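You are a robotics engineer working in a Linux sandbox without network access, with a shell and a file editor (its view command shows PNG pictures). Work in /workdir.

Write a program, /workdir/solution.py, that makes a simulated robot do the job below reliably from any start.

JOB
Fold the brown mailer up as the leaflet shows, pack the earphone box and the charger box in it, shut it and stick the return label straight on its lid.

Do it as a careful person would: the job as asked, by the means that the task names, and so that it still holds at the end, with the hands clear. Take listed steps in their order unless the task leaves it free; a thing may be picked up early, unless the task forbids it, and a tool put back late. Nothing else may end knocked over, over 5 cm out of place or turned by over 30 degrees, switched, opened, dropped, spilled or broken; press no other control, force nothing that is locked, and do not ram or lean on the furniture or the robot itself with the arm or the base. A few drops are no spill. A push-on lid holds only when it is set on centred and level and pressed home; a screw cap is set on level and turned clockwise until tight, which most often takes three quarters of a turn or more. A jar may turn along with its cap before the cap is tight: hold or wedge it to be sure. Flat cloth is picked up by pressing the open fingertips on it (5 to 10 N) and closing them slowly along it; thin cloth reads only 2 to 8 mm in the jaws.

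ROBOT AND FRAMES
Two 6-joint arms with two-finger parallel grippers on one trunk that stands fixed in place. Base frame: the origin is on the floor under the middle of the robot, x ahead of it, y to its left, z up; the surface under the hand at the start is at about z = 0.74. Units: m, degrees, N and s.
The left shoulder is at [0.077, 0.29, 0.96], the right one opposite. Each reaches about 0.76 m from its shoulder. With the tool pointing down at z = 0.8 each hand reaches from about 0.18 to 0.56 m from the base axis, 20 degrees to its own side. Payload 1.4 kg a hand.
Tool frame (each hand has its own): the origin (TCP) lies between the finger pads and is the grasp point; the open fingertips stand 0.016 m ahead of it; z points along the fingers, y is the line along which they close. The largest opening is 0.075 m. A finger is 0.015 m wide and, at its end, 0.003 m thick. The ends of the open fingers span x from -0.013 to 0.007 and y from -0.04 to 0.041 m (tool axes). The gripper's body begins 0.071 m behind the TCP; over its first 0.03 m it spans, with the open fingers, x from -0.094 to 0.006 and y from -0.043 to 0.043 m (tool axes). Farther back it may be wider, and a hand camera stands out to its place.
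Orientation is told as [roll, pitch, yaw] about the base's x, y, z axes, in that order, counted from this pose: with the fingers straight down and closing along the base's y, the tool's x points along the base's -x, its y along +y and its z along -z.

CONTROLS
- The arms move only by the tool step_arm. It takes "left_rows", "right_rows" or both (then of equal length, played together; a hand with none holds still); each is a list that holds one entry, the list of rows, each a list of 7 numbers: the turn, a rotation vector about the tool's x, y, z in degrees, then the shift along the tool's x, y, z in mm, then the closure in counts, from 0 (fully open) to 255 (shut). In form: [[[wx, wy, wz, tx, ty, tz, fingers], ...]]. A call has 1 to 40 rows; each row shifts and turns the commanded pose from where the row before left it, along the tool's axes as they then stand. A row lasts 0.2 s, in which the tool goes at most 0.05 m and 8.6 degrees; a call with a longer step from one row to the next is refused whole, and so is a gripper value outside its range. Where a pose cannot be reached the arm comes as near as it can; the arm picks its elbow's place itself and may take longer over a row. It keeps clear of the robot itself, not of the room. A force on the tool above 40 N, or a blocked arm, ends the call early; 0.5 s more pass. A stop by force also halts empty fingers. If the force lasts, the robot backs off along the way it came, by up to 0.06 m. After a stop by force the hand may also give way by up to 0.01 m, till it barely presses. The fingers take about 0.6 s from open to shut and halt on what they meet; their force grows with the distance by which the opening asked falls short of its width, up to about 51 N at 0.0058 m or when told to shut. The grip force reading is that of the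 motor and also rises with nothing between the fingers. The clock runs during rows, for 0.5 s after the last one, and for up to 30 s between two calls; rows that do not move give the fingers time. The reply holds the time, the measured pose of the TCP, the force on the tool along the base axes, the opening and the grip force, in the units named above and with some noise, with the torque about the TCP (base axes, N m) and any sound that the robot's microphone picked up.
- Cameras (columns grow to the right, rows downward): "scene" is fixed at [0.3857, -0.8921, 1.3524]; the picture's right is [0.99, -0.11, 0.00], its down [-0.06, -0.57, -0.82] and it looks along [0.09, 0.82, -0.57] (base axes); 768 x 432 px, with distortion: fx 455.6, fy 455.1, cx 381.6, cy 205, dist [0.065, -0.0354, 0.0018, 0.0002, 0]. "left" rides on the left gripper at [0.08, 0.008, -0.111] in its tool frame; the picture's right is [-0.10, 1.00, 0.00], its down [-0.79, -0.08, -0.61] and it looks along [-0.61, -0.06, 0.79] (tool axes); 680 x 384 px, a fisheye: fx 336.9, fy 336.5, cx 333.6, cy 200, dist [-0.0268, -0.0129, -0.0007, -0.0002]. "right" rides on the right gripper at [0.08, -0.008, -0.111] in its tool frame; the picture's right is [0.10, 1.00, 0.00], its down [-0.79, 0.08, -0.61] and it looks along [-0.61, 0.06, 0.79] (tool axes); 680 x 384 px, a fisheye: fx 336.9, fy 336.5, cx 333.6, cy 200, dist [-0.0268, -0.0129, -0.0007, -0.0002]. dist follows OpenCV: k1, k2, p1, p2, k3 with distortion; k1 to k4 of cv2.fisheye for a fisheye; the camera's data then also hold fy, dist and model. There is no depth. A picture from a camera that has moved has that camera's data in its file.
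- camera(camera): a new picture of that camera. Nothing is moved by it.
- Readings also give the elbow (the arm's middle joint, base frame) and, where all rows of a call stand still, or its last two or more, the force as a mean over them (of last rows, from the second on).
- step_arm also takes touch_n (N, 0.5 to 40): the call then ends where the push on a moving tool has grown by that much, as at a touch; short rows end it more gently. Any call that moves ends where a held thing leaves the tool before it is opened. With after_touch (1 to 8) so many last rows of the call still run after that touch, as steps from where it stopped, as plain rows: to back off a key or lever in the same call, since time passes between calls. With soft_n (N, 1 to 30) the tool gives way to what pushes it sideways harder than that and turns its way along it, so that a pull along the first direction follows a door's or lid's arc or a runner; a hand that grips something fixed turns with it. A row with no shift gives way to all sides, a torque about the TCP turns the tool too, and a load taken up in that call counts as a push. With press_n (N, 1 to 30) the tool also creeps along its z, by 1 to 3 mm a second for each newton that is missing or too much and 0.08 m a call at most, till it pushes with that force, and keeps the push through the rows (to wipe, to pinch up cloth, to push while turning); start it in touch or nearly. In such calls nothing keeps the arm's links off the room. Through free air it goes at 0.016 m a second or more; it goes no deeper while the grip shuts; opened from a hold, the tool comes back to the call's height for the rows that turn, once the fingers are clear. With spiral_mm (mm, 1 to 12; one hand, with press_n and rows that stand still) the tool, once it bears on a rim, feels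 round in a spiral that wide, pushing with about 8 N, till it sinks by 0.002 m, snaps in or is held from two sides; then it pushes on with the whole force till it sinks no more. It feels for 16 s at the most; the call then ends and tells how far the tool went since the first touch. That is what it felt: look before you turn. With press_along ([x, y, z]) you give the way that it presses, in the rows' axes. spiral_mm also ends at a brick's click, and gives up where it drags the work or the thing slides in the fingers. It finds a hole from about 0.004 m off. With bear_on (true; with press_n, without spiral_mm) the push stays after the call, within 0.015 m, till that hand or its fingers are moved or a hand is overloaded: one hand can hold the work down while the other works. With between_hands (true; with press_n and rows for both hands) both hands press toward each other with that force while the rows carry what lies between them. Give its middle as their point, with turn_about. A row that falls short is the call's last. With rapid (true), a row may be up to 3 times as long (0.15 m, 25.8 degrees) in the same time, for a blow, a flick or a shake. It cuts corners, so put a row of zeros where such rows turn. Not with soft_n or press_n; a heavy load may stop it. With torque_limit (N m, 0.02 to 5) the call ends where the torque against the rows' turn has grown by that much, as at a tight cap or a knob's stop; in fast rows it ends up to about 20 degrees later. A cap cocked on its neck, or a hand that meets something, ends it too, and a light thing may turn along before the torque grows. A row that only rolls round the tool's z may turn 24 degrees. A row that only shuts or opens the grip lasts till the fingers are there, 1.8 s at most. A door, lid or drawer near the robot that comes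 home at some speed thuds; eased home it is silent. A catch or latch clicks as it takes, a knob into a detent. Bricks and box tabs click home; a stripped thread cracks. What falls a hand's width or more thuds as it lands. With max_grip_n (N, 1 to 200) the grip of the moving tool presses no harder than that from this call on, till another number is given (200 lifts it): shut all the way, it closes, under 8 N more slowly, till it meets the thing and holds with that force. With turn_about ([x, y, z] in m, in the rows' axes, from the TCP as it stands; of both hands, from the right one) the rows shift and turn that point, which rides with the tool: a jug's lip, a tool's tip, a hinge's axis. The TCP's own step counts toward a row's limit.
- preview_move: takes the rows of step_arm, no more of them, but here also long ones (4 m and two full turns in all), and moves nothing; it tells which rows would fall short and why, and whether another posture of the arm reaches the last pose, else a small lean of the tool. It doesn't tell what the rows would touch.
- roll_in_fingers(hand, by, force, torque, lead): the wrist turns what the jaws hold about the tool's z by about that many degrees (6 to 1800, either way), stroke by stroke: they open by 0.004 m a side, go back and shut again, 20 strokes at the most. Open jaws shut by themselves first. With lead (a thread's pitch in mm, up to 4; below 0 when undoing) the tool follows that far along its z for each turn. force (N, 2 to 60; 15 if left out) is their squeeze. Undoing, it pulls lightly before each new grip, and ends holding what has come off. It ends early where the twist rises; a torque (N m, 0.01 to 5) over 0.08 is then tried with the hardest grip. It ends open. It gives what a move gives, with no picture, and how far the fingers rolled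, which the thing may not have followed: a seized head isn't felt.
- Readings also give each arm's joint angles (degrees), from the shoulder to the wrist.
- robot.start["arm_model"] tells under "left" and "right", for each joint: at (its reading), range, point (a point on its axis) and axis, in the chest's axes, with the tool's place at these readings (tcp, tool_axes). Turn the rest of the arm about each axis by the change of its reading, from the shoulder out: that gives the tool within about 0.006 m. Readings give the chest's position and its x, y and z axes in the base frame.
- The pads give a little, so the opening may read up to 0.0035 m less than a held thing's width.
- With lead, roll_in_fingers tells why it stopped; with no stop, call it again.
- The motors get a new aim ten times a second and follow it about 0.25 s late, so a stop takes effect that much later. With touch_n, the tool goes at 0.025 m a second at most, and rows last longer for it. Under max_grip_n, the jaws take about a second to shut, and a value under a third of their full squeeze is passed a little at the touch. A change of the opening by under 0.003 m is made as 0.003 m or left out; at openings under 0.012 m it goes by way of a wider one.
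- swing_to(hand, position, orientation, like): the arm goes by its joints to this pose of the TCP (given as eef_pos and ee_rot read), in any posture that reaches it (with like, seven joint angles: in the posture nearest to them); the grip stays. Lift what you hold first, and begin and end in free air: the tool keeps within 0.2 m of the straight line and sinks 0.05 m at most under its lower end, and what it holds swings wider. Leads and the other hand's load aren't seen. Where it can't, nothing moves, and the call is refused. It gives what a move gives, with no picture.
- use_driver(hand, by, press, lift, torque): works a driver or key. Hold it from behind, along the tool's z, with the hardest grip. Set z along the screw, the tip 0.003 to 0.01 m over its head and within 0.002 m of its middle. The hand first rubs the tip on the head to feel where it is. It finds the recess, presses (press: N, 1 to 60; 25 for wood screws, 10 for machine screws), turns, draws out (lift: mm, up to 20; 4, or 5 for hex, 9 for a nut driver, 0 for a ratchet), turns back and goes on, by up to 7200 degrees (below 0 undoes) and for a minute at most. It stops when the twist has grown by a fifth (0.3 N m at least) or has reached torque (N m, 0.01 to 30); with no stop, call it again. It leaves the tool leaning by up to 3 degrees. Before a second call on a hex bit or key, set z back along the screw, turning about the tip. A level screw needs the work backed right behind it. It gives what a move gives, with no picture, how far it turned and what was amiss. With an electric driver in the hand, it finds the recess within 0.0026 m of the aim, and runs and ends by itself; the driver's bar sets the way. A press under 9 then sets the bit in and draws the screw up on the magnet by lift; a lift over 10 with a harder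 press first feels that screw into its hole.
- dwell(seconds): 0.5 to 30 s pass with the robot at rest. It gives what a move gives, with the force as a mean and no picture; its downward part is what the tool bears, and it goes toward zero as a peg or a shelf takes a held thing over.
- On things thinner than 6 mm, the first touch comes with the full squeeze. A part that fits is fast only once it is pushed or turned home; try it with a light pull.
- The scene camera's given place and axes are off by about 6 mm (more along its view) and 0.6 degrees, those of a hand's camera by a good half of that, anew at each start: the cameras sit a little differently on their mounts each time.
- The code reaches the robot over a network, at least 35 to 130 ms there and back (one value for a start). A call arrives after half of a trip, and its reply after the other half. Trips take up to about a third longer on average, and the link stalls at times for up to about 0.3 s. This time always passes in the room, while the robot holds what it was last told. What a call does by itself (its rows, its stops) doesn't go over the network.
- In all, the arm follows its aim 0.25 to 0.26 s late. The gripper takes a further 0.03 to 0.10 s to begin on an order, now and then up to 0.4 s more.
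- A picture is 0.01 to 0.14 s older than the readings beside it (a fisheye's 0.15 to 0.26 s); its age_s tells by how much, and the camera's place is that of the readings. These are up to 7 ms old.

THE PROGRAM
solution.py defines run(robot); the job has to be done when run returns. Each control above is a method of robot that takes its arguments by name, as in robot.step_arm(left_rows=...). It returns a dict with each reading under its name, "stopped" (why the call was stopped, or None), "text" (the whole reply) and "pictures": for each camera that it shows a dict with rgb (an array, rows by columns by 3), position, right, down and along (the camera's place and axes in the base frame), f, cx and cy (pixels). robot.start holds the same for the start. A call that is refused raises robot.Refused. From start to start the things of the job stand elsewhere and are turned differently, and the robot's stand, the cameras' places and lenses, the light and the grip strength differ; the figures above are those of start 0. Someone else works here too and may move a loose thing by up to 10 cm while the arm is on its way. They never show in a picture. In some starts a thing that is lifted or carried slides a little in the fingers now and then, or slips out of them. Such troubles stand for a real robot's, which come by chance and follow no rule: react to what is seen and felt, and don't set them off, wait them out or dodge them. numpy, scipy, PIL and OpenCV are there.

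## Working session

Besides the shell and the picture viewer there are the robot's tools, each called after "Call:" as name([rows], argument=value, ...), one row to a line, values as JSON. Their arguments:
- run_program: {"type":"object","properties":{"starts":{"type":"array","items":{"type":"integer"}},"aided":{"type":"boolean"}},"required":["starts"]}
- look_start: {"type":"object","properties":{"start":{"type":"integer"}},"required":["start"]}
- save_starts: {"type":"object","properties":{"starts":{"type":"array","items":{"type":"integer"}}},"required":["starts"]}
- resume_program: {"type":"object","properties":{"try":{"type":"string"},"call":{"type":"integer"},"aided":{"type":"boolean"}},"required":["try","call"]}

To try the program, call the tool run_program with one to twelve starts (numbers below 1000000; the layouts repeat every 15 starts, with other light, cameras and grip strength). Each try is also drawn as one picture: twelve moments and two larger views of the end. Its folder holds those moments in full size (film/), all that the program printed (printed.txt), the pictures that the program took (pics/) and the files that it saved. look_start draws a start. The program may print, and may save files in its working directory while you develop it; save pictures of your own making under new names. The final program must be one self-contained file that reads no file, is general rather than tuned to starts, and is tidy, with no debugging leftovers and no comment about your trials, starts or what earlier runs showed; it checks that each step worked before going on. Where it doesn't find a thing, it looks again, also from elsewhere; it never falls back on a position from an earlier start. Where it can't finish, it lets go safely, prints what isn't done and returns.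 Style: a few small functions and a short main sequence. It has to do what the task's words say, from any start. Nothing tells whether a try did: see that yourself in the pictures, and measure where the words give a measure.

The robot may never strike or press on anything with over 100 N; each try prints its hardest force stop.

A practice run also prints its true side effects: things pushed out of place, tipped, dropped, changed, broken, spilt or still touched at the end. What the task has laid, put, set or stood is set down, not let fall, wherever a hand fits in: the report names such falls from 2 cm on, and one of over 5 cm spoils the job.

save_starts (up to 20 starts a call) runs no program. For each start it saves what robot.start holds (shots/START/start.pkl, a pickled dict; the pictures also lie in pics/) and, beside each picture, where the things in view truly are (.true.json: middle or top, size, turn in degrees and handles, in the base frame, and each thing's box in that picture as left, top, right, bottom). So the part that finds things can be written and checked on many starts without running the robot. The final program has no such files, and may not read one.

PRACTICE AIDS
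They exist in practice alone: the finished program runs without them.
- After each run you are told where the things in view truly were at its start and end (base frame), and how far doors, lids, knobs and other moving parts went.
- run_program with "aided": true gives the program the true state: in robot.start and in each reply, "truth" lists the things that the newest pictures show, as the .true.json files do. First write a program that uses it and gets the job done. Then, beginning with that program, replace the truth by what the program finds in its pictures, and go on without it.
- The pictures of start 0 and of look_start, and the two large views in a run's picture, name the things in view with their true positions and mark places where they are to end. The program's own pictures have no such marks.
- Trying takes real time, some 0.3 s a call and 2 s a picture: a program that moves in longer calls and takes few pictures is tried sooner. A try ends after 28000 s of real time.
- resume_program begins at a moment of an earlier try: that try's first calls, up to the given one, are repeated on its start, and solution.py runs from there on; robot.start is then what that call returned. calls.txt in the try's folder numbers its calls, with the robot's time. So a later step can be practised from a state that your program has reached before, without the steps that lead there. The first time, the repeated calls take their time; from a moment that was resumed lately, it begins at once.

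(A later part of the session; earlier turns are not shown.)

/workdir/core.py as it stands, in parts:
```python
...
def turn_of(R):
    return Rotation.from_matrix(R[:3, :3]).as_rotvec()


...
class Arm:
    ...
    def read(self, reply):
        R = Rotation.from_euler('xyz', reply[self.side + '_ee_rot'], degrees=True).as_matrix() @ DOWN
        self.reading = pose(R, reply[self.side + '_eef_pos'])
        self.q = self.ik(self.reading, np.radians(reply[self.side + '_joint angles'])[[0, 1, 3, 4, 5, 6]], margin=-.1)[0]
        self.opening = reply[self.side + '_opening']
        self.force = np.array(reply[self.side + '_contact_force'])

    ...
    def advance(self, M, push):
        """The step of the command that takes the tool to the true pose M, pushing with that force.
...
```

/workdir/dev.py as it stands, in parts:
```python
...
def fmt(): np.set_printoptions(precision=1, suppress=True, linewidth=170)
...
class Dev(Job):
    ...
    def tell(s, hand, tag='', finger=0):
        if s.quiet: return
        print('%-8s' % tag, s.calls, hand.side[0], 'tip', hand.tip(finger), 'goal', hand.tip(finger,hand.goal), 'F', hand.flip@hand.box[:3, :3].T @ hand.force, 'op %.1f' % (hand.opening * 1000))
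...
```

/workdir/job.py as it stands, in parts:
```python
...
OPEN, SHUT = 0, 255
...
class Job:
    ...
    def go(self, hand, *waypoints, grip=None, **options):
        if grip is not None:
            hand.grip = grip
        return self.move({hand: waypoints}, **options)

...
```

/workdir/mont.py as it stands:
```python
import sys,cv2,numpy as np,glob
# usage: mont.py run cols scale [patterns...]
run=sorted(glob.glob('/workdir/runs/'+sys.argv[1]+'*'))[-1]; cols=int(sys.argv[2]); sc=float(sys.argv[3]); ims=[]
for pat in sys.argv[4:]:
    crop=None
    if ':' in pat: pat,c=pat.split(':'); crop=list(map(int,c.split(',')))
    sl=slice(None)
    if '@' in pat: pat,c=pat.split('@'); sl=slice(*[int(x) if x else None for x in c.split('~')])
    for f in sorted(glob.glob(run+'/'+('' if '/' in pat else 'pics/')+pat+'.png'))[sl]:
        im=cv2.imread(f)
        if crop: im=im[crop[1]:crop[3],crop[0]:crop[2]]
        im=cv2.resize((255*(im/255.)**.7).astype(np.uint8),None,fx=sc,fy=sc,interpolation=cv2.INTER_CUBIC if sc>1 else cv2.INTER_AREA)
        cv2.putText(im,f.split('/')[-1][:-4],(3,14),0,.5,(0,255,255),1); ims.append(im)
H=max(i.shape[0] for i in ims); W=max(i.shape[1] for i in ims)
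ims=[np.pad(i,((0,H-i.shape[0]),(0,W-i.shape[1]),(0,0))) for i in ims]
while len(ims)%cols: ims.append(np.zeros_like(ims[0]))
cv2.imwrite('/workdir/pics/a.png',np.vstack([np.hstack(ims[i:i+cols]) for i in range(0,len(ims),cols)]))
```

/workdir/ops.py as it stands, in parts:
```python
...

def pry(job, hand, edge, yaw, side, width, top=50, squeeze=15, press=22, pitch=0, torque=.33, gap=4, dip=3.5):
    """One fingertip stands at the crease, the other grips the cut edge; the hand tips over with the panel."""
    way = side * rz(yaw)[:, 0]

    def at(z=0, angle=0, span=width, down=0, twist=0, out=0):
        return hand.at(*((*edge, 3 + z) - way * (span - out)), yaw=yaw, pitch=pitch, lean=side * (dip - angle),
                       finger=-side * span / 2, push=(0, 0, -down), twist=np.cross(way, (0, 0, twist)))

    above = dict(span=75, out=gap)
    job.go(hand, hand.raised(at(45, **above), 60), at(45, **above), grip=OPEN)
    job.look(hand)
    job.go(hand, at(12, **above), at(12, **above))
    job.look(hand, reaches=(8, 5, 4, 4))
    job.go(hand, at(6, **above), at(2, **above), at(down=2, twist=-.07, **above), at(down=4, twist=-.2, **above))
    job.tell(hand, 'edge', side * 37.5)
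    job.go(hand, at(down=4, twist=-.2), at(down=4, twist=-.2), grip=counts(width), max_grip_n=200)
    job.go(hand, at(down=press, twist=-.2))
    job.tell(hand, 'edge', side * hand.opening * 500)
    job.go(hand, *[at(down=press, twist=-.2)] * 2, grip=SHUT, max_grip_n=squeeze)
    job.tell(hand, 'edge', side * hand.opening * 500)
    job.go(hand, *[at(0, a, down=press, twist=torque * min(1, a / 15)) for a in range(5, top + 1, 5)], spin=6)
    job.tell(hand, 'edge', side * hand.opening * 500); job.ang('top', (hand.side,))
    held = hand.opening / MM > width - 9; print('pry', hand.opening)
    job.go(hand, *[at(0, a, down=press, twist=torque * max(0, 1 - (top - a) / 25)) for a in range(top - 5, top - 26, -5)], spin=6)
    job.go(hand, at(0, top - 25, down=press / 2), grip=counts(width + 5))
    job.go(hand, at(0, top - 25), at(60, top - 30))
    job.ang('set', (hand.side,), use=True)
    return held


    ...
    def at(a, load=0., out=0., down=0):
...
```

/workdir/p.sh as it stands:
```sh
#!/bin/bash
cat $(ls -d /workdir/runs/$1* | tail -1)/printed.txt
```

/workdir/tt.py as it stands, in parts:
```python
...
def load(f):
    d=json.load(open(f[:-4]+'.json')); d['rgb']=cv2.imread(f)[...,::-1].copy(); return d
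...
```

Call:
resume_program(try="051_start8", call=89, aided=true)

```text
start 8: the program crashed; ended at 127 s after 16 calls; force stops 0; side effects: return box right back ear is still touched; return box left inner is still touched; picture: runs/054_start8/film.png
truly, at the start (base frame, m): brown mailer middle [0.346, -0.119, 0.741], turned -91.0 degrees; earphone box middle [0.285, 0.273, 0.749], turned 2.0 degrees; brown mailer inside top [0.35, -0.119, 0.743], turned -91.0 degrees; charger box middle [0.406, 0.283, 0.75], turned -30.0 degrees; return label middle [0.547, 0.166, 0.815], turned -59.0 degrees; brown mailer left inner wall middle [0.348, 0.081, 0.741], turned to 0.0 degrees (shut 90.0, open 0.0); brown mailer front wall middle [0.256, -0.118, 0.741], turned to 0.0 degrees (shut 90.0, open 0.0); brown mailer left wall top middle [0.348, 0.045, 0.741], turned to 0.0 degrees (shut 90.0, open 0.0); brown mailer left front ear middle [0.259, -0.003, 0.741], turned to -0.0 degrees (shut 90.0, open 0.0); brown mailer left outer wall middle [0.347, 0.008, 0.741], turned to -0.0 degrees (shut 90.0, open 0.0); brown mailer right front ear middle [0.257, -0.233, 0.741], turned to -0.0 degrees (shut 90.0, open 0.0); label feeder middle [0.582, 0.187, 0.777], turned -59.0 degrees; brown mailer right outer wall middle [0.345, -0.246, 0.741], turned to -0.0 degrees (shut 90.0, open 0.0); brown mailer back wall middle [0.436, -0.12, 0.741], turned to -0.0 degrees (shut 90.0, open 0.0); brown mailer left back ear middle [0.436, -0.005, 0.741], turned to 0.0 degrees (shut 90.0, open 0.0); brown mailer right wall top middle [0.345, -0.283, 0.741], turned to 0.0 degrees (shut 90.0, open 0.0)
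truly, at the end (base frame, m): brown mailer middle [0.359, -0.196, 0.742], turned -91.0 degrees; brown mailer inside top [0.363, -0.196, 0.743], turned -91.0 degrees; charger box middle [0.406, 0.283, 0.75], turned -30.0 degrees; return label middle [0.547, 0.166, 0.815], turned -59.0 degrees; brown mailer left inner wall middle [0.362, 0.005, 0.741], turned to 0.3 degrees (shut 90.0, open 0.0); brown mailer right back ear middle [0.446, -0.312, 0.742], turned to 0.0 degrees (shut 90.0, open 0.0); brown mailer left wall top middle [0.362, -0.032, 0.742], turned to -0.3 degrees (shut 90.0, open 0.0); brown mailer right outer wall middle [0.357, -0.323, 0.742], turned to 0.1 degrees (shut 90.0, open 0.0); brown mailer right wall top middle [0.357, -0.359, 0.742], turned to 0.3 degrees (shut 90.0, open 0.0); brown mailer left outer wall middle [0.361, -0.069, 0.742], turned to -0.0 degrees (shut 90.0, open 0.0); brown mailer back wall middle [0.45, -0.197, 0.742], turned to 0.0 degrees (shut 90.0, open 0.0); brown mailer right inner wall middle [0.356, -0.396, 0.742], turned to -0.0 degrees (shut 90.0, open 0.0); brown mailer right lid wing middle [0.536, -0.305, 0.742], turned to 0.8 degrees (shut 90.0, open 0.0); brown mailer left front ear middle [0.273, -0.079, 0.742], turned to 0.0 degrees (shut 90.0, open 0.0); brown mailer left back ear middle [0.45, -0.082, 0.742], turned to 0.0 degrees (shut 90.0, open 0.0); brown mailer right front ear middle [0.269, -0.309, 0.742], turned to 0.0 degrees (shut 90.0, open 0.0)
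truly, parts that move: brown mailer left inner wall turns from 90 (shut) to 0 (open) degrees: 0 at the start, 0 to 0.3 on the way, 0.3 at the end; brown mailer front wall turns from 90 (shut) to 0 (open) degrees: 0 at the start, 0 to 0.1 on the way, 0.1 at the end; brown mailer left wall top turns from 90 (shut) to 0 (open) degrees: 0 at the start, -0.3 to 0.4 on the way, -0.3 at the end; brown mailer left front ear turns from 90 (shut) to 0 (open) degrees: -0 at the start, -0 to -0 on the way, 0 at the end; brown mailer left outer wall turns from 90 (shut) to 0 (open) degrees: -0 at the start, -0.1 to -0 on the way, -0 at the end; brown mailer right front ear turns from 90 (shut) to 0 (open) degrees: -0 at the start, -0 to -0 on the way, 0 at the end; brown mailer right outer wall turns from 90 (shut) to 0 (open) degrees: -0 at the start, -0 to 0.3 on the way, 0.1 at the end; brown mailer back wall turns from 90 (shut) to 0 (open) degrees: -0 at the start, -0 to 0.1 on the way, 0 at the end
resume /workdir/state/96.7_0.3560_-0.3187.pkl [96.7  0.4 -0.3]
look 93 left True 306 0.86 moved [-1.  -0.2 -0. ] box [ 368.7 -191.1] -90.2 
look 97 right True 149 0.43 moved [-0.3  1.2  1.1] box [ 368.3 -191.3] -90.1 
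look 100 right True 158 0.50 moved [-0.2 -0.9 -0.5] box [ 368.1 -191.5] -90.1 
edge     101 r tip [109.9 122.5  -0.4] goal [111.  124.4  -1.6] F [ 1.1 -3.5  5.7] op 74.8
edge     103 r tip [108.8 121.7  -1.9] goal [111.  120.   -0.9] F [-0.3 -5.7 22.3] op 63.2
edge     104 r tip [109.1 121.   -1.7] goal [111.  116.6  -0.7] F [-0.8 -0.5 22.7] op 56.4
  NOTE 105 126.9 ['stopped in row 10 (right hand): the arm was blocked (hand on something outside); the commanded pose is now the measured one']
Traceback (most recent call last):
  File "solution.py", line 6, in run
    fold_walls(s)
    ~~~~~~~~~~^^^
  File "/workdir/ops.py", line 109, in fold_walls
    any(pry(job, R, (111, 120.5), 90, 1, 64, top=53, dip=d) for d in (3.5, 5, 2))
    ~~~^^^^^^^^^^^^^^^^^^^^^^^^^^^^^^^^^^^^^^^^^^^^^^^^^^^^^^^^^^^^^^^^^^^^^^^^^^
  File "/workdir/ops.py", line 109, in <genexpr>
    any(pry(job, R, (111, 120.5), 90, 1, 64, top=53, dip=d) for d in (3.5, 5, 2))
        ~~~^^^^^^^^^^^^^^^^^^^^^^^^^^^^^^^^^^^^^^^^^^^^^^^^
  File "/workdir/ops.py", line 36, in pry
    job.go(hand, *[at(0, a, down=press, twist=torque * min(1, a / 15)) for a in range(5, top + 1, 5)], spin=6)
    ~~~~~~^^^^^^^^^^^^^^^^^^^^^^^^^^^^^^^^^^^^^^^^^^^^^^^^^^^^^^^^^^^^^^^^^^^^^^^^^^^^^^^^^^^^^^^^^^^^^^^^^^^^
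  File "/workdir/job.py", line 103, in go
    return self.move({hand: waypoints}, **options)
           ~~~~~~~~~^^^^^^^^^^^^^^^^^^^^^^^^^^^^^^
  File "/workdir/dev.py", line 22, in move
    s.worst=0; ok=Job.move(s,paths,**kw)
                  ~~~~~~~~^^^^^^^^^^^^^^
  File "/workdir/job.py", line 98, in move
    raise Failed('a move was stopped')
core.Failed: a move was stopped
```

```bash
cd /workdir; for r in 039 042 051 052; do echo == $r; ./p.sh $r | grep -n -E "edge|ANG top|ANG set|pry" | head -14; done; python mont.py 054 3 .7 'film/0[6-9]*' 'film/1*'
```

```text
== 039
16:edge     90 r tip [  46.4 -129.1   -0.6] goal [  45.  -126.9   -0.3] F [ 0.4 -0.8  7.1] op 74.8
17:edge     92 r tip [  46.2 -126.5   -1. ] goal [  45.  -123.2    0.1] F [ 0.5  1.9 23.6] op 67.0
18:edge     93 r tip [  45.9 -124.1   -0.8] goal [  45.  -121.5    0.2] F [ 1.1  0.4 23.8] op 63.6
20:edge     94 r tip [  46.6 -100.7   42.9] goal [  44.9 -101.8   47.6] F [ 1.8 -2.3 22.1] op 62.9
21:  ANG top 95 [0.377, -0.141, 0.741] -90.0 0 front=45
23:  ANG set 99 [0.377, -0.141, 0.742] -90.0 0 front=16
30:edge     112 r tip [110.  122.2  -1.1] goal [111.  124.4  -0.3] F [-0.3 -1.8  5.1] op 74.8
31:edge     114 r tip [109.2 120.6  -2.2] goal [111.  120.6   0.2] F [ 1.2 -5.5 21.6] op 64.3
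32:edge     115 r tip [109.3 120.2  -2.3] goal [111.  119.9   0.2] F [-0.1 -1.9 22.8] op 62.9
33:edge     116 r tip [109.3  93.6  42.2] goal [110.9  98.8  48.9] F [ 0.5 -2.1 23.7] op 59.8
34:  ANG top 117 [0.381, -0.141, 0.742] -89.0 0 back=48 front=145? Lfront ear=-6 Rback ear=6 Rfront ear=-6
35:  ANG set 121 [0.381, -0.141, 0.742] -89.0 0 back=16 front=145? Lfront ear=-6 Rfront ear=-6?
== 042
10:  ANG top 90 [0.366, -0.191, 0.741] -91.0 0 front=48
11:  ANG set 94 [0.366, -0.191, 0.742] -91.0 0 front=18
15:  ANG top 112 [0.37, -0.191, 0.742] -90.0 0 back=48 front=145? Lfront ear=-6 Rback ear=6 Rfront ear=-15?
16:  ANG set 116 [0.37, -0.191, 0.742] -90.0 0 back=16 front=145? Lfront ear=-6 Rfront ear=-15?
== 051
10:  ANG top 106  front=50
11:  ANG set 110 ([0.359, -0.194, 0.742], -91.0, 0) front=18
15:  ANG top 128 ([0.364, -0.195, 0.742], -90.0, 0) back=48 Lfront ear=-10 Rback ear=8
16:  ANG set 132  back=16 Rback ear=1
== 052
5:  ANG top 106  front=50
6:  ANG set 110 ([0.359, -0.194, 0.742], -91.0, 0) front=18
24:  ANG top 142 ([0.364, -0.195, 0.742], -90.0, 0) back=3 Lfront ear=-38 Rfront ear=-37
25:  ANG set 146 ([0.365, -0.195, 0.742], -90.0, 0) 
```

View /workdir/pics/a.png

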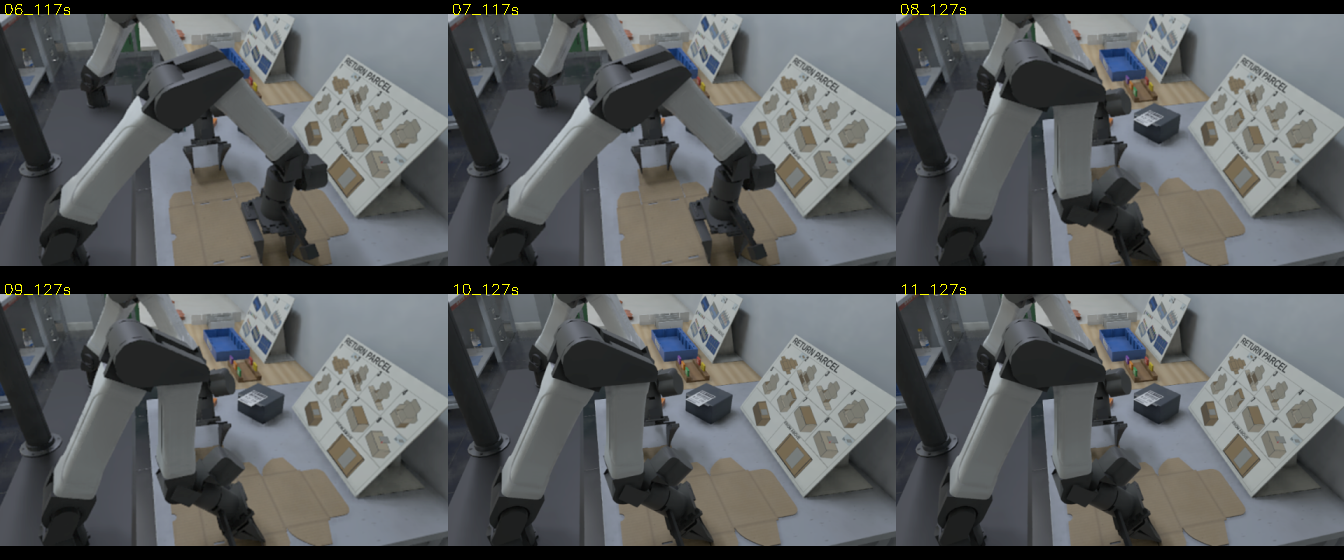

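```bash
cd /workdir; python - <<'E'
o=open('ops.py').read()
o=o.replace("top=50, squeeze=15, press=22, pitch=0, torque=.33, gap=4, dip=3.5)","top=50, squeeze=12, press=29, pitch=0, torque=.33, gap=4, dip=2.5)")
o=o.replace("""    job.tell(hand, 'edge', side * hand.opening * 500)
    job.go(hand, *[at(0, a, down=press""","""    job.tell(hand, 'edge', side * hand.opening * 500)
    if hand.opening / MM < width - 5.5:
        job.go(hand, at(), at(), at(40, **above), grip=OPEN)
        return False
    job.go(hand, *[at(0, a, down=press""")
o=o.replace("for d in (3.5, 5, 2)","for d in (2.5, 3.5, 2)")
open('ops.py','w').write(o)
E
```

```text
(no output)
```

Call:
resume_program(try="051_start8", call=89, aided=true)

```text
start 8: the program crashed; ended at 127 s after 16 calls; force stops 0; side effects: return box right back ear is still touched; return box right side is still touched; return box left inner is still touched; picture: runs/055_start8/film.png
truly, at the start (base frame, m): brown mailer middle [0.346, -0.119, 0.741], turned -91.0 degrees; earphone box middle [0.285, 0.273, 0.749], turned 2.0 degrees; brown mailer inside top [0.35, -0.119, 0.743], turned -91.0 degrees; charger box middle [0.406, 0.283, 0.75], turned -30.0 degrees; return label middle [0.547, 0.166, 0.815], turned -59.0 degrees; brown mailer left inner wall middle [0.348, 0.081, 0.741], turned to 0.0 degrees (shut 90.0, open 0.0); brown mailer front wall middle [0.256, -0.118, 0.741], turned to 0.0 degrees (shut 90.0, open 0.0); brown mailer left wall top middle [0.348, 0.045, 0.741], turned to 0.0 degrees (shut 90.0, open 0.0); brown mailer left front ear middle [0.259, -0.003, 0.741], turned to -0.0 degrees (shut 90.0, open 0.0); brown mailer left outer wall middle [0.347, 0.008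, 0.741], turned to -0.0 degrees (shut 90.0, open 0.0); brown mailer right front ear middle [0.257, -0.233, 0.741], turned to -0.0 degrees (shut 90.0, open 0.0); label feeder middle [0.582, 0.187, 0.777], turned -59.0 degrees; brown mailer right outer wall middle [0.345, -0.246, 0.741], turned to -0.0 degrees (shut 90.0, open 0.0); brown mailer back wall middle [0.436, -0.12, 0.741], turned to -0.0 degrees (shut 90.0, open 0.0); brown mailer left back ear middle [0.436, -0.005, 0.741], turned to 0.0 degrees (shut 90.0, open 0.0); brown mailer right wall top middle [0.345, -0.283, 0.741], turned to 0.0 degrees (shut 90.0, open 0.0)
truly, at the end (base frame, m): brown mailer middle [0.358, -0.196, 0.742], turned -91.0 degrees; brown mailer inside top [0.362, -0.196, 0.743], turned -91.0 degrees; charger box middle [0.406, 0.283, 0.75], turned -30.0 degrees; return label middle [0.547, 0.166, 0.815], turned -59.0 degrees; brown mailer right back ear middle [0.431, -0.312, 0.768], turned to 6.5 degrees (shut 90.0, open 0.0); brown mailer left inner wall middle [0.362, 0.004, 0.741], turned to 0.1 degrees (shut 90.0, open 0.0); brown mailer left wall top middle [0.361, -0.032, 0.742], turned to -0.1 degrees (shut 90.0, open 0.0); brown mailer right outer wall middle [0.355, -0.323, 0.741], turned to -0.0 degrees (shut 90.0, open 0.0); brown mailer left outer wall middle [0.36, -0.069, 0.742], turned to 0.0 degrees (shut 90.0, open 0.0); brown mailer right lid wing middle [0.492, -0.305, 0.834], turned to 0.1 degrees (shut 90.0, open 0.0); brown mailer right wall top middle [0.355, -0.36, 0.742], turned to 0.2 degrees (shut 90.0, open 0.0); brown mailer back wall middle [0.436, -0.198, 0.767], turned to 49.1 degrees (shut 90.0, open 0.0); brown mailer right inner wall middle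 [0.354, -0.396, 0.742], turned to -0.0 degrees (shut 90.0, open 0.0); brown mailer left back ear middle [0.438, -0.082, 0.766], turned to 0.0 degrees (shut 90.0, open 0.0); brown mailer left front ear middle [0.271, -0.079, 0.742], turned to 0.0 degrees (shut 90.0, open 0.0); brown mailer lid middle [0.494, -0.199, 0.834], turned to -0.0 degrees (shut 90.0, open 0.0)
truly, parts that move: brown mailer left inner wall turns from 90 (shut) to 0 (open) degrees: 0 at the start, 0 to 0.3 on the way, 0.1 at the end; brown mailer front wall turns from 90 (shut) to 0 (open) degrees: 0 at the start, 0 to 0.1 on the way, 0.1 at the end; brown mailer left wall top turns from 90 (shut) to 0 (open) degrees: 0 at the start, -0.2 to 0.4 on the way, -0.1 at the end; brown mailer left front ear turns from 90 (shut) to 0 (open) degrees: -0 at the start, -0 to -0 on the way, 0 at the end; brown mailer left outer wall turns from 90 (shut) to 0 (open) degrees: -0 at the start, -0 to -0 on the way, 0 at the end; brown mailer right front ear turns from 90 (shut) to 0 (open) degrees: -0 at the start, -0 to -0 on the way, 0 at the end; brown mailer right outer wall turns from 90 (shut) to 0 (open) degrees: -0 at the start, -0 to -0 on the way, -0 at the end; brown mailer back wall turns from 90 (shut) to 0 (open) degrees: -0 at the start, -0 to 49.1 on the way, 49.1 at the end
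resume /workdir/state/96.7_0.3560_-0.3187.pkl [96.7  0.4 -0.3]
look 93 left True 306 0.85 moved [-0.7 -0.8 -0.4] box [ 368.6 -191.1] -90.3 
look 97 right True 154 0.44 moved [-0.2  0.6  1.2] box [ 368.4 -191.3] -90.2 
look 100 right True 171 0.54 moved [-0.1 -0.3 -0.2] box [ 368.2 -191.5] -90.1 
edge     101 r tip [110.4 122.6  -0.5] goal [111.  124.4  -0.3] F [ 0.1 -1.1  7.2] op 74.8
edge     103 r tip [109.2 120.6  -2.2] goal [111.  120.4   0.2] F [ 0.  -4.3 28.2] op 63.9
edge     104 r tip [109.3 120.2  -2.2] goal [111.  119.7   0.2] F [ 0.3 -2.4 28.8] op 62.6
  NOTE 105 127.1 ['stopped in row 10 (right hand): the arm was blocked; the commanded pose is now the measured one']
Traceback (most recent call last):
  File "solution.py", line 6, in run
    fold_walls(s)
    ~~~~~~~~~~^^^
  File "/workdir/ops.py", line 112, in fold_walls
    any(pry(job, R, (111, 120.5), 90, 1, 64, top=53, dip=d) for d in (2.5, 3.5, 2))
    ~~~^^^^^^^^^^^^^^^^^^^^^^^^^^^^^^^^^^^^^^^^^^^^^^^^^^^^^^^^^^^^^^^^^^^^^^^^^^^^
  File "/workdir/ops.py", line 112, in <genexpr>
    any(pry(job, R, (111, 120.5), 90, 1, 64, top=53, dip=d) for d in (2.5, 3.5, 2))
        ~~~^^^^^^^^^^^^^^^^^^^^^^^^^^^^^^^^^^^^^^^^^^^^^^^^
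  File "/workdir/ops.py", line 39, in pry
    job.go(hand, *[at(0, a, down=press, twist=torque * min(1, a / 15)) for a in range(5, top + 1, 5)], spin=6)
    ~~~~~~^^^^^^^^^^^^^^^^^^^^^^^^^^^^^^^^^^^^^^^^^^^^^^^^^^^^^^^^^^^^^^^^^^^^^^^^^^^^^^^^^^^^^^^^^^^^^^^^^^^^
  File "/workdir/job.py", line 103, in go
    return self.move({hand: waypoints}, **options)
           ~~~~~~~~~^^^^^^^^^^^^^^^^^^^^^^^^^^^^^^
  File "/workdir/dev.py", line 22, in move
    s.worst=0; ok=Job.move(s,paths,**kw)
                  ~~~~~~~~^^^^^^^^^^^^^^
  File "/workdir/job.py", line 98, in move
    raise Failed('a move was stopped')
core.Failed: a move was stopped
```

```bash
cd /workdir; ls -t state | head -3; cat > t2.py <<'E'
from dev import *
from ops import *
import copy
fmt()
f=sorted(glob.glob('state/*.pkl'),key=os.path.getmtime)[-1]
s=pickle.load(open(f,'rb')); R=s.right; print(f,s.calls)
for press in (22,29):
  h=copy.copy(R); side=1; yaw=90; edge=(111,120.5); way=side*rz(yaw)[:,0]
  for a in range(5,51,5):
    w=h.at(*((*edge,3)-way*64),yaw=yaw,lean=side*(2.5-a),finger=-32,push=(0,0,-press),twist=np.cross(way,(0,0,.33*min(1,a/15))))
    h.advance(*w); W=h.fk(h.wanted); q=h.ik(h.aim,h.wanted)[0]
    if a>=35: print(press,a,(h.aim[:3,3]-W[:3,3])*1000,np.linalg.norm(h.aim[:3,3]-W[:3,3])*1000,np.degrees(np.linalg.norm(turn_of(h.aim@inv(W)))),np.degrees(q-h.wanted))
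E
python t2.py
```

```text
123.5_0.3535_-0.3002.pkl
117.8_0.3535_-0.3000.pkl
115.8_0.3532_-0.3020.pkl
state/123.5_0.3535_-0.3002.pkl 104
22 35 [-81.8   7.6 -53. ] 97.7593781566446 18.134927120564214 [ 0.2  4.2  3.6  8.8 -6.8  3.8]
22 40 [-93.3   4.5 -62. ] 112.14784849802179 21.084478583200934 [ 0.2  5.1  3.6 11.3 -6.7  3.9]
22 45 [-101.4    1.5  -69.6] 122.9924196487623 23.549421039088735 [ 0.2  5.6  3.5 13.6 -6.6  4. ]
22 50 [-105.    -0.9  -75.4] 129.28608128214074 25.323398276833434 [ 0.2  5.6  3.3 15.8 -6.4  4.3]
29 35 [-113.6    9.3  -65.9] 131.69384746156524 24.858328829502017 [ 0.2  5.9  4.6 12.3 -9.2  4.9]
29 40 [-128.7    5.2  -74.9] 148.96933550749415 28.520471947898468 [ 0.2  6.7  4.6 15.6 -9.1  5.1]
29 45 [-139.5    1.2  -83. ] 162.33135950055222 31.62256959746087 [ 0.2  7.2  4.5 18.7 -8.9  5.3]
29 50 [-145.2   -2.2  -89.8] 170.73434631363688 33.959863587915464 [ 0.3  7.2  4.2 21.6 -8.6  5.8]
```

```bash
cd /workdir; python - <<'E'
o=open('ops.py').read()
o=o.replace("""    job.go(hand, *[at(0, a, down=press, twist=torque * min(1, a / 15)) for a in range(5, top + 1, 5)], spin=6)
""","""    job.go(hand, *[at(0, a, down=np.interp(a, [10, 35], [press, 18]), twist=torque * min(1, a / 15)) for a in range(5, top + 1, 5)], spin=6)
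    press = 18
""")
open('ops.py','w').write(o)
E
```

```text
(no output)
```

Call:
resume_program(try="051_start8", call=89, aided=true)

```text
start 8: the program ran to its end; ended at 322 s after 169 calls; force stops 0; side effects: return box lid is still touched; return box right dust is still touched; return box left side is still touched; return box left inner is still touched; picture: runs/056_start8/film.png
truly, at the start (base frame, m): brown mailer middle [0.346, -0.119, 0.741], turned -91.0 degrees; earphone box middle [0.285, 0.273, 0.749], turned 2.0 degrees; brown mailer inside top [0.35, -0.119, 0.743], turned -91.0 degrees; charger box middle [0.406, 0.283, 0.75], turned -30.0 degrees; return label middle [0.547, 0.166, 0.815], turned -59.0 degrees; brown mailer left inner wall middle [0.348, 0.081, 0.741], turned to 0.0 degrees (shut 90.0, open 0.0); brown mailer front wall middle [0.256, -0.118, 0.741], turned to 0.0 degrees (shut 90.0, open 0.0); brown mailer left wall top middle [0.348, 0.045, 0.741], turned to 0.0 degrees (shut 90.0, open 0.0); brown mailer left front ear middle [0.259, -0.003, 0.741], turned to -0.0 degrees (shut 90.0, open 0.0); brown mailer left outer wall middle [0.347, 0.008, 0.741], turned to -0.0 degrees (shut 90.0, open 0.0); brown mailer right front ear middle [0.257, -0.233, 0.741], turned to -0.0 degrees (shut 90.0, open 0.0); label feeder middle [0.582, 0.187, 0.777], turned -59.0 degrees; brown mailer right outer wall middle [0.345, -0.246, 0.741], turned to -0.0 degrees (shut 90.0, open 0.0); brown mailer back wall middle [0.436, -0.12, 0.741], turned to -0.0 degrees (shut 90.0, open 0.0); brown mailer left back ear middle [0.436, -0.005, 0.741], turned to 0.0 degrees (shut 90.0, open 0.0); brown mailer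 right wall top middle [0.345, -0.283, 0.741], turned to 0.0 degrees (shut 90.0, open 0.0)
truly, at the end (base frame, m): brown mailer middle [0.341, -0.192, 0.741], turned -94.0 degrees; earphone box middle [0.285, 0.273, 0.749], turned 2.0 degrees; brown mailer inside top [0.345, -0.192, 0.743], turned -94.0 degrees; charger box middle [0.406, 0.283, 0.75], turned -30.0 degrees; return label middle [0.547, 0.166, 0.815], turned -59.0 degrees; brown mailer left wall top middle [0.347, -0.1, 0.811], turned to 35.2 degrees (shut 90.0, open 0.0); brown mailer left inner wall middle [0.345, -0.124, 0.789], turned to 104.4 degrees (shut 90.0, open 0.0); brown mailer left outer wall middle [0.347, -0.099, 0.775], turned to 89.1 degrees (shut 90.0, open 0.0); brown mailer left front ear middle [0.315, -0.1, 0.774], turned to 89.4 degrees (shut 90.0, open 0.0); brown mailer right lid wing middle [0.405, -0.304, 0.86], turned to 0.1 degrees (shut 90.0, open 0.0); brown mailer left back ear middle [0.39, -0.105, 0.78], turned to 89.2 degrees (shut 90.0, open 0.0); brown mailer lid middle [0.412, -0.197, 0.86], turned to 24.9 degrees (shut 90.0, open 0.0); brown mailer front wall middle [0.283, -0.188, 0.775], turned to 88.1 degrees (shut 90.0, open 0.0); brown mailer tuck flap middle [0.403, -0.196, 0.944], turned to -0.0 degrees (shut 90.0, open 0.0); brown mailer left lid wing middle [0.42, -0.091, 0.86], turned to 0.0 degrees (shut 90.0, open 0.0); brown mailer right back ear middle [0.378, -0.292, 0.78], turned to 72.7 degrees (shut 90.0, open 0.0)
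truly, parts that move: brown mailer left inner wall turns from 90 (shut) to 0 (open) degrees: 0 at the start, 0 to 114.2 on the way, 104.4 at the end; brown mailer front wall turns from 90 (shut) to 0 (open) degrees: 0 at the start, 0 to 157.5 on the way, 88.1 at the end; brown mailer left wall top turns from 90 (shut) to 0 (open) degrees: 0 at the start, -0.6 to 64 on the way, 35.2 at the end; brown mailer left front ear turns from 90 (shut) to 0 (open) degrees: -0 at the start, -55.8 to 164 on the way, 89.4 at the end; brown mailer left outer wall turns from 90 (shut) to 0 (open) degrees: -0 at the start, -0.7 to 90.4 on the way, 89.1 at the end; brown mailer right front ear turns from 90 (shut) to 0 (open) degrees: -0 at the start, -55.8 to 172 on the way, 89 at the end; brown mailer right outer wall turns from 90 (shut) to 0 (open) degrees: -0 at the start, -0.2 to 0.7 on the way, 0.4 at the end; brown mailer back wall turns from 90 (shut) to 0 (open) degrees: -0 at the start, -0 to 134.4 on the way, 70.9 at the end
.1 back 52(52) front 88(90)
  IK SHORT 218 6.0 [('right', array([ -11.9,   33.3,   90.6,   76.5,   42.3, -102.2]))]
pinch    218 r tip [ 74.   70.8 136.5] goal [ 77.   70.4 134.9] F [1.1 2.7 0.8] op 2.0
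  ANG lid 220 ([0.329, -0.183, 0.742], -93.0, 0) back=71 lid=12
CHECKPOINT lid call 221 t 292.4
look 224 left True 125 0.59 moved [-8.9 15.7 -0.3] box [ 351.8 -186.8] -92.4 
  IK SHORT 225 2.6 [('left', array([ 24.8,  35. , 153.9, -59.7,  70.9,  47.6])), ('right', array([ -14.7,   29.9,   85.1,   86.6,   39.6, -104.8]))]
  ANG tilt 227 ([0.341, -0.193, 0.773], -95.0, 14) back=62 lid=9
hook     228 l tip [214.1  -4.1  15.4] goal [214.   -6.   15.8] F [-0.4  0.   1.5] op 0.0
landed   229 l tip [214.7  -4.9  14. ] goal [214.   -6.   15.8] F [ 2.  -1.4  1. ] op 0.0
  ANG  230 ([0.341, -0.193, 0.743], -94.0, 1) back=66 Linner=4 Louter=5 Ltop=4 lid=23
half     231 l tip [162.7  -0.8  97.5] goal [169.7  -6.4  86.4] F [ 2.2  0.2 -0.8] op 0.0
         231 r tip [ 86.5  85.6 132.6] goal [ 80.7  72.7 134.8] F [4.  1.2 7.8] op 2.0
  ANG  232 ([0.341, -0.193, 0.742], -94.0, 0) Linner=9 Louter=41 Ltop=12
up       233 l tip [ 77.8  -7.8 117.1] goal [ 80.9  -6.1 114.9] F [ 2.6 -0.6  1.1] op 63.2
  ANG  234  Lback ear=89 Lfront ear=89 Linner=6 Louter=88 Ltop=9
span     235 l tip [92.6 -8.9 54.8] goal [95.1 -6.1 54.8] F [ 2.8 -0.9  2.1] op 63.2
  ANG  236  Lback ear=93 Linner=12 Louter=90 Ltop=41
CHECKPOINT over call 238 t 308.5
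astride  239 l tip [92.8 -8.7 53.4] goal [95. -6. 55.] F [ 3.6 -1.2  2.2] op 63.2
  ANG  240  Lback ear=98 Linner=16 Ltop=59 lid=26
astride  241 l tip [88.4 -6.9 54.8] goal [95. -6. 54.] F [ 3.7 -0.6  1.5] op 63.2
  ANG  242 ([0.341, -0.192, 0.741], -94.0, 0) Lback ear=100 Linner=26 Ltop=64
astride  243 l tip [86.  -6.4 53.2] goal [95. -6. 50.] F [ 3.  -0.8  2.4] op 58.5
  ANG  244  Lback ear=98 Linner=49 Ltop=57
astride  245 l tip [85.9 -5.2 48.9] goal [95. -6. 42.] F [ 3.1 -0.   4.1] op 50.7
  ANG  246  back=71 Lback ear=96 Linner=67 Ltop=52
astride  247 l tip [87.1 -3.2 46.3] goal [95. -6. 36.] F [-1.  -0.1  5.2] op 39.8
  ANG  248  Linner=84 Ltop=46
astride  249 l tip [86.  -3.2 45.9] goal [95. -6. 30.] F [ 2.4 -1.7  8.3] op 28.9
  ANG  250  Lback ear=92 Linner=104 Ltop=36
astride  251 l tip [83.7 -3.2 46.1] goal [95. -6. 28.] F [ 0.7 -0.8  8.5] op 22.4
  ANG  252  Lback ear=89 Linner=114 Ltop=34
squeeze  253 l tip [81.8 -2.4 46.3] goal [95. -6. 28.] F [ 0.4 -2.4  7.1] op 22.8
  ANG  254  
  ANG  257  Linner=104
CHECKPOINT side1 call 258 t 321.8
```

```bash
cd /workdir; ./p.sh 056 | cut -c1-200
```

```text
resume /workdir/state/96.7_0.3560_-0.3187.pkl [96.7  0.4 -0.3]
look 93 left True 304 0.85 moved [-1.1 -0.3 -0. ] box [ 368.6 -191.2] -90.2 
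look 97 right True 148 0.42 moved [-0.4  0.6  1.2] box [ 368.4 -191.3] -90.1 
look 100 right True 165 0.52 moved [ 0.2 -0.4 -0.3] box [ 368.1 -191.3] -90.1 
edge     101 r tip [110.4 122.2  -0.8] goal [111.  124.4  -0.3] F [-0.3 -1.   6.7] op 74.8
edge     103 r tip [110.  120.9  -2.2] goal [111.  120.4   0.2] F [ 1.3 -4.9 27.9] op 63.9
edge     104 r tip [109.5 120.3  -2.1] goal [111.  119.5   0.2] F [ 0.3 -1.  29.2] op 62.2
edge     105 r tip [109.7  95.2  44.5] goal [110.9  98.9  48.9] F [ 0.1 -1.8 18.9] op 59.8
  ANG top 106 ([0.359, -0.194, 0.742], -91.0, 0) back=49 Rback ear=6
pry 0.0598
  ANG set 110  back=16 Rback ear=0
look 113 right True 114 0.51 moved [ 4.4 -0.6 -2. ] box [ 368.1 -190.6] -90.3 
look 116 right True 103 0.52 moved [ 1.3 -0.2  0. ] box [ 368.1 -189.7] -90.4 
edge     117 r tip [  45.3 -129.7   -0.5] goal [  45.  -126.9   -0.3] F [ 0.6 -0.9  5.7] op 74.8
edge     119 r tip [  45.9 -128.2   -2.4] goal [  45.  -123.     0.1] F [ 2.8  2.8 28.5] op 66.6
edge     120 r tip [  46.  -126.7   -2.3] goal [  45.  -121.6    0.2] F [ 1.4  0.4 28.9] op 63.9
edge     121 r tip [ 45.8 -96.9  46.1] goal [  45.  -100.2   50.6] F [ 1.8 -3.  18.4] op 63.2
  ANG top 122 ([0.358, -0.194, 0.741], -91.0, 0) front=50
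pry 0.0632
  ANG set 126 ([0.358, -0.194, 0.742], -91.0, 0) front=20
bite     127 r tip [ -21.2 -117.1   10.7] goal [ -20.  -119.5   10.4] F [ 0.4 -3.9  1.2] op 75.1
sunk 13 0.0 [-3.6 -1.  12.1]
  ANG  129 ([0.363, -0.195, 0.741], -90.0, 0) front=141 Lfront ear=-7 Rfront ear=-7
sunk 16 1.1865898184683226 [-3.1 -0.9 15.9]
  ANG  131  front=144 Lfront ear=-13 Rfront ear=-13
sunk 19 2.0390688079208106 [-3.5 -1.9 19. ]
  ANG  133  front=146 Lfront ear=-20 Rfront ear=-20
sunk 22 2.6932010326994873 [-2.9 -0.9 20.3]
  ANG  135  front=148 Lfront ear=-26 Rfront ear=-26
sunk 25 3.6765467159041396 [-2.4 -1.8 24.2]
  ANG  137  front=150 Lfront ear=-31 Rfront ear=-31
sunk 28 4.446345003375299 [-2.5 -1.  26.7]
  ANG  139  front=152 Lfront ear=-39 Rfront ear=-39
sunk 31 6.683383076438804 [-1.9 -1.8 26.8]
  ANG  141  front=156 Lfront ear=-52 Rfront ear=-52
over     141 r tip [-20.3  -2.7  21.4] goal [-20.   -6.4  28.8] F [ 1.8 -1.9 26.8] op 75.1
held     141 l tip [211.3  -8.   -6.4] goal [203.6  -0.1   3. ] F [ 0.5 -1.7 25.3] op 74.1
  ANG  144  Lfront ear=-56 Rfront ear=-56
look 148 right False 19 0.16 moved [ 0.2  1.1 -7.9] box [ 368.1 -189.7] -90.4 back 16(16)
  IK SHORT 149 1.9 [('right', array([-6.8, 68.2, 47.2, 52.6, 63.7,  3.3]))]
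bite     149 r tip [102.9 247.4  48.3] goal [ 90.  219.7  27.5] F [2.2 6.7 2. ] op 0.0
sunk 13 0.0 [ 3.3 -0.6  3.7]
  ANG  151 ([0.348, -0.195, 0.741], -94.0, 0) back=134 front=80 Lfront ear=-32
sunk 16 7.961522592236239 [ 5.9 -2.2  3.7]
  ANG  153  back=131
over     153 r tip [64.6 32.8 10.1] goal [45.   8.7 32.6] F [2.2 5.9 3.7] op 0.0
held     153 l tip [211.9 -10.1  -6. ] goal [203.6  -0.1   3. ] F [ 1.5 -0.3 26.4] op 74.5
  ANG  156  
  IK SHORT 158 6.8 [('right', array([ -21.6,   22.6,  106.5,   66. ,   64.8, -112.2]))]
look 160 right True 166 0.41 moved [-4.7 22.5  2.3] box [ 355.1 -190.2] -92.9 back 70(131?) lid 1(2?) front 81(80?) right front ear -33(-31)
  ANG  163 ([0.348, -0.195, 0.742], -94.0, 0) Rfront ear=-31
CHECKPOINT walls call 164 t 202.5
ear      165 r tip [116.   87.   10.4] goal [115.9  86.9  10.1] F [ 0.7  2.1 -0.9] op 0.0
ear      166 r tip [56.6 41.8 11.3] goal [56.6 39.6 10. ] F [ 1.7 -2.4 -0.1] op 0.0
  ANG  167 ([0.349, -0.195, 0.742], -93.0, 0) back=51 Rback ear=143
  ANG  169  Rback ear=73
ear      170 r tip [106.7 -95.3   9.3] goal [107.8 -91.1  10.5] F [ 0.2 -0.4  0.6] op 0.0
  IK SHORT 171 1.6 [('right', array([ -7.2,  28.8, 131. ,  28.1,  51.1, -56.4]))]
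ear      171 r tip [ 55.5 -45.9  11.4] goal [ 56.6 -39.6  10. ] F [ 0.4  2.2 -1.3] op 0.0
  ANG  172  Rfront ear=172
  ANG  174  Rfront ear=89
look 177 right True 117 0.32 moved [ 1.  -1.8  0. ] box [ 355.3 -189.9] -92.7 back 65(51?) front 81(80) right back ear 85(73) right front ear 84(89)
  ANG  178  
look 181 right True 127 0.37 moved [ 0.9 -0.2 -0.3] box [ 355.4 -189.5] -92.7 
look 186 left True 94 0.33 moved [ 3.7 -1.3  0.3] box [ 355.6 -190.6] -92.8 back 66(51?) front 81(80?)
ear      187 l tip [116.9  86.6  10.3] goal [115.9  86.7   9.9] F [ 0.9 -3.6  1.9] op 0.0
ear      188 l tip [56.2 40.5 12.2] goal [56.6 39.6 10. ] F [ 3.5 -3.   0.8] op 0.0
  ANG  189 ([0.349, -0.195, 0.742], -94.0, 0) back=45 Lback ear=142
  ANG  191  Lback ear=73
ear      192 l tip [109.2 -93.6   9.9] goal [107.4 -92.3  10.2] F [-0.2  0.7  1.2] op 0.0
ear      193 l tip [ 55.4 -45.5  12. ] goal [ 56.6 -39.6  10. ] F [ 3.4 -0.4  1.2] op 0.0
  ANG  194 ([0.35, -0.195, 0.742], -94.0, 0) back=50 front=84 Lfront ear=164
  ANG  196 ([0.35, -0.195, 0.741], -94.0, 0) Lfront ear=84
look 199 left False 78 0.27 moved [-0.7 -0.1  0.3] box [ 355.6 -190.6] -92.8 back 66(50?) front 81(84?) left back ear 85(73) left front ear 85(84)
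  ANG  200  
CHECKPOINT ears call 201 t 266.4
look 206 right True 77 0.42 moved [-2.9 -1.1 -1. ] box [ 355.7 -191.1] -92.8 back 54(50) front 85(84)
pinch    208 r tip [ 50.  -59.9  34.7] goal [ 50.  -59.6  35.9] F [-0.2 -0.   0.9] op 2.0
  IK SHORT 210 7.3 [('right', array([ -30.2,   24.3,   93.2,   86.6,   51.9, -116.6]))]
  ANG free 212 ([0.345, -0.195, 0.741], -94.0, 0) back=52 front=90
CHECKPOINT front call 213 t 284.9
  IK SHORT 214 2.9 [('right', array([ -20.6,   48.7,   64.7,   86.6,   43.9, -112.3]))]
look 216 right True 206 0.68 moved [4.6 7.5 1.1] box [ 354.8 -189.8] -93.1 back 52(52) front 88(90)
  IK SHORT 218 6.0 [('right', array([ -11.9,   33.3,   90.6,   76.5,   42.3, -102.2]))]
pinch    218 r tip [ 74.   70.8 136.5] goal [ 77.   70.4 134.9] F [1.1 2.7 0.8] op 2.0
  ANG lid 220 ([0.329, -0.183, 0.742], -93.0, 0) back=71 lid=12
CHECKPOINT lid call 221 t 292.4
look 224 left True 125 0.59 moved [-8.9 15.7 -0.3] box [ 351.8 -186.8] -92.4 
  IK SHORT 225 2.6 [('left', array([ 24.8,  35. , 153.9, -59.7,  70.9,  47.6])), ('right', array([ -14.7,   29.9,   85.1,   86.6,   39.6, -104.8]))]
  ANG tilt 227 ([0.341, -0.193, 0.773], -95.0, 14) back=62 lid=9
hook     228 l tip [214.1  -4.1  15.4] goal [214.   -6.   15.8] F [-0.4  0.   1.5] op 0.0
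landed   229 l tip [214.7  -4.9  14. ] goal [214.   -6.   15.8] F [ 2.  -1.4  1. ] op 0.0
  ANG  230 ([0.341, -0.193, 0.743], -94.0, 1) back=66 Linner=4 Louter=5 Ltop=4 lid=23
half     231 l tip [162.7  -0.8  97.5] goal [169.7  -6.4  86.4] F [ 2.2  0.2 -0.8] op 0.0
         231 r tip [ 86.5  85.6 132.6] goal [ 80.7  72.7 134.8] F [4.  1.2 7.8] op 2.0
  ANG  232 ([0.341, -0.193, 0.742], -94.0, 0) Linner=9 Louter=41 Ltop=12
up       233 l tip [ 77.8  -7.8 117.1] goal [ 80.9  -6.1 114.9] F [ 2.6 -0.6  1.1] op 63.2
  ANG  234  Lback ear=89 Lfront ear=89 Linner=6 Louter=88 Ltop=9
span     235 l tip [92.6 -8.9 54.8] goal [95.1 -6.1 54.8] F [ 2.8 -0.9  2.1] op 63.2
  ANG  236  Lback ear=93 Linner=12 Louter=90 Ltop=41
CHECKPOINT over call 238 t 308.5
astride  239 l tip [92.8 -8.7 53.4] goal [95. -6. 55.] F [ 3.6 -1.2  2.2] op 63.2
  ANG  240  Lback ear=98 Linner=16 Ltop=59 lid=26
astride  241 l tip [88.4 -6.9 54.8] goal [95. -6. 54.] F [ 3.7 -0.6  1.5] op 63.2
  ANG  242 ([0.341, -0.192, 0.741], -94.0, 0) Lback ear=100 Linner=26 Ltop=64
astride  243 l tip [86.  -6.4 53.2] goal [95. -6. 50.] F [ 3.  -0.8  2.4] op 58.5
  ANG  244  Lback ear=98 Linner=49 Ltop=57
astride  245 l tip [85.9 -5.2 48.9] goal [95. -6. 42.] F [ 3.1 -0.   4.1] op 50.7
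  ANG  246  back=71 Lback ear=96 Linner=67 Ltop=52
astride  247 l tip [87.1 -3.2 46.3] goal [95. -6. 36.] F [-1.  -0.1  5.2] op 39.8
  ANG  248  Linner=84 Ltop=46
astride  249 l tip [86.  -3.2 45.9] goal [95. -6. 30.] F [ 2.4 -1.7  8.3] op 28.9
  ANG  250  Lback ear=92 Linner=104 Ltop=36
astride  251 l tip [83.7 -3.2 46.1] goal [95. -6. 28.] F [ 0.7 -0.8  8.5] op 22.4
  ANG  252  Lback ear=89 Linner=114 Ltop=34
squeeze  253 l tip [81.8 -2.4 46.3] goal [95. -6. 28.] F [ 0.4 -2.4  7.1] op 22.8
  ANG  254  
  ANG  257  Linner=104
CHECKPOINT side1 call 258 t 321.8
```

```bash
cd /workdir; ls runs/056*/film; ./p.sh 051 | grep -n -E "bite|look 1[23]|SHORT" | head; ./p.sh 042 | grep -n -E "bite|look 1[12]|SHORT" | head -5; python - <<'E'
import cv2,numpy as np
a=cv2.imread('/workdir/runs/056_start8/look_148.jpg'); print(a.shape)
import glob
f=sorted(glob.glob('/workdir/runs/056_start8/film/*'))
b=np.hstack([cv2.imread(x) for x in f[4:6]])
a=cv2.resize(a,None,fx=b.shape[1]/a.shape[1]*.7,fy=b.shape[1]/a.shape[1]*.7); a=np.pad(a,((0,0),(0,b.shape[1]-a.shape[1]),(0,0)))
cv2.imwrite('/workdir/pics/a.png',np.vstack([a,b]))
E
```

```text
00_96s.png
01_110s.png
02_133s.png
03_149s.png
04_179s.png
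05_190s.png
06_213s.png
07_229s.png
08_265s.png
09_284s.png
10_314s.png
11_322s.png
14:look 122 right True 126 0.44 moved [ 0.2 -0.1  0.8] box [ 371.2 -192.6] -88.7 
17:  IK SHORT 133 3.1 [('right', array([-13. ,  75.8,  24.7,  71.3,  62.2,  -5.4]))]
18:look 135 right True 80 0.69 moved [1.4 5.7 0.6] box [ 370.5 -192.6] -89.3 back 14(16)
19:  IK SHORT 136 2.2 [('right', array([-6.8, 71.2, 43.3, 54.1, 63.4,  1.9]))]
21:  IK SHORT 141 1.5 [('right', array([-9.4, 44. , 54.5, 86.6, 60.9, -7.8]))]
22:  IK SHORT 142 7.3 [('right', array([ -22.1,   24.3,  104.9,   66.8,   65.1, -114.1]))]
26:  IK SHORT 149 1.5 [('right', array([-19.1,  67. ,  68.1,  63.2,  45.5,  -9. ]))]
41:  IK SHORT 185 13.7 [('left', array([34.1, 78.7,  7.7, 64.2, 71.6, 41.9]))]
42:  IK SHORT 186 9.8 [('left', array([38.3, 55.1, 51.9, 52.3, 62.8, 42.5]))]
44:  IK SHORT 189 7.4 [('left', array([28.4, 30. , 85.9, 38. , 81.7, 32.8]))]
9:  IK SHORT 89 1.1 [('right', array([ 18.6,  58. ,  84. ,  86.6,  79.3, -74.9]))]
17:  IK SHORT 117 10.6 [('right', array([-12.6,  78.4,  19.4,  71.2,  62.5,  -3.5]))]
18:look 119 right True 80 0.70 moved [-1.1 -2.8 -3.3] box [ 378.4 -189.7] -89.0 back 15(16)
19:  IK SHORT 120 4.9 [('right', array([-6.5, 77.4, 29.2, 61.9, 63.4,  2. ]))]
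21:  IK SHORT 125 3.1 [('right', array([-9.1, 45.8, 50.5, 86.6, 60.7, -6.6]))]
(384, 680, 3)
```

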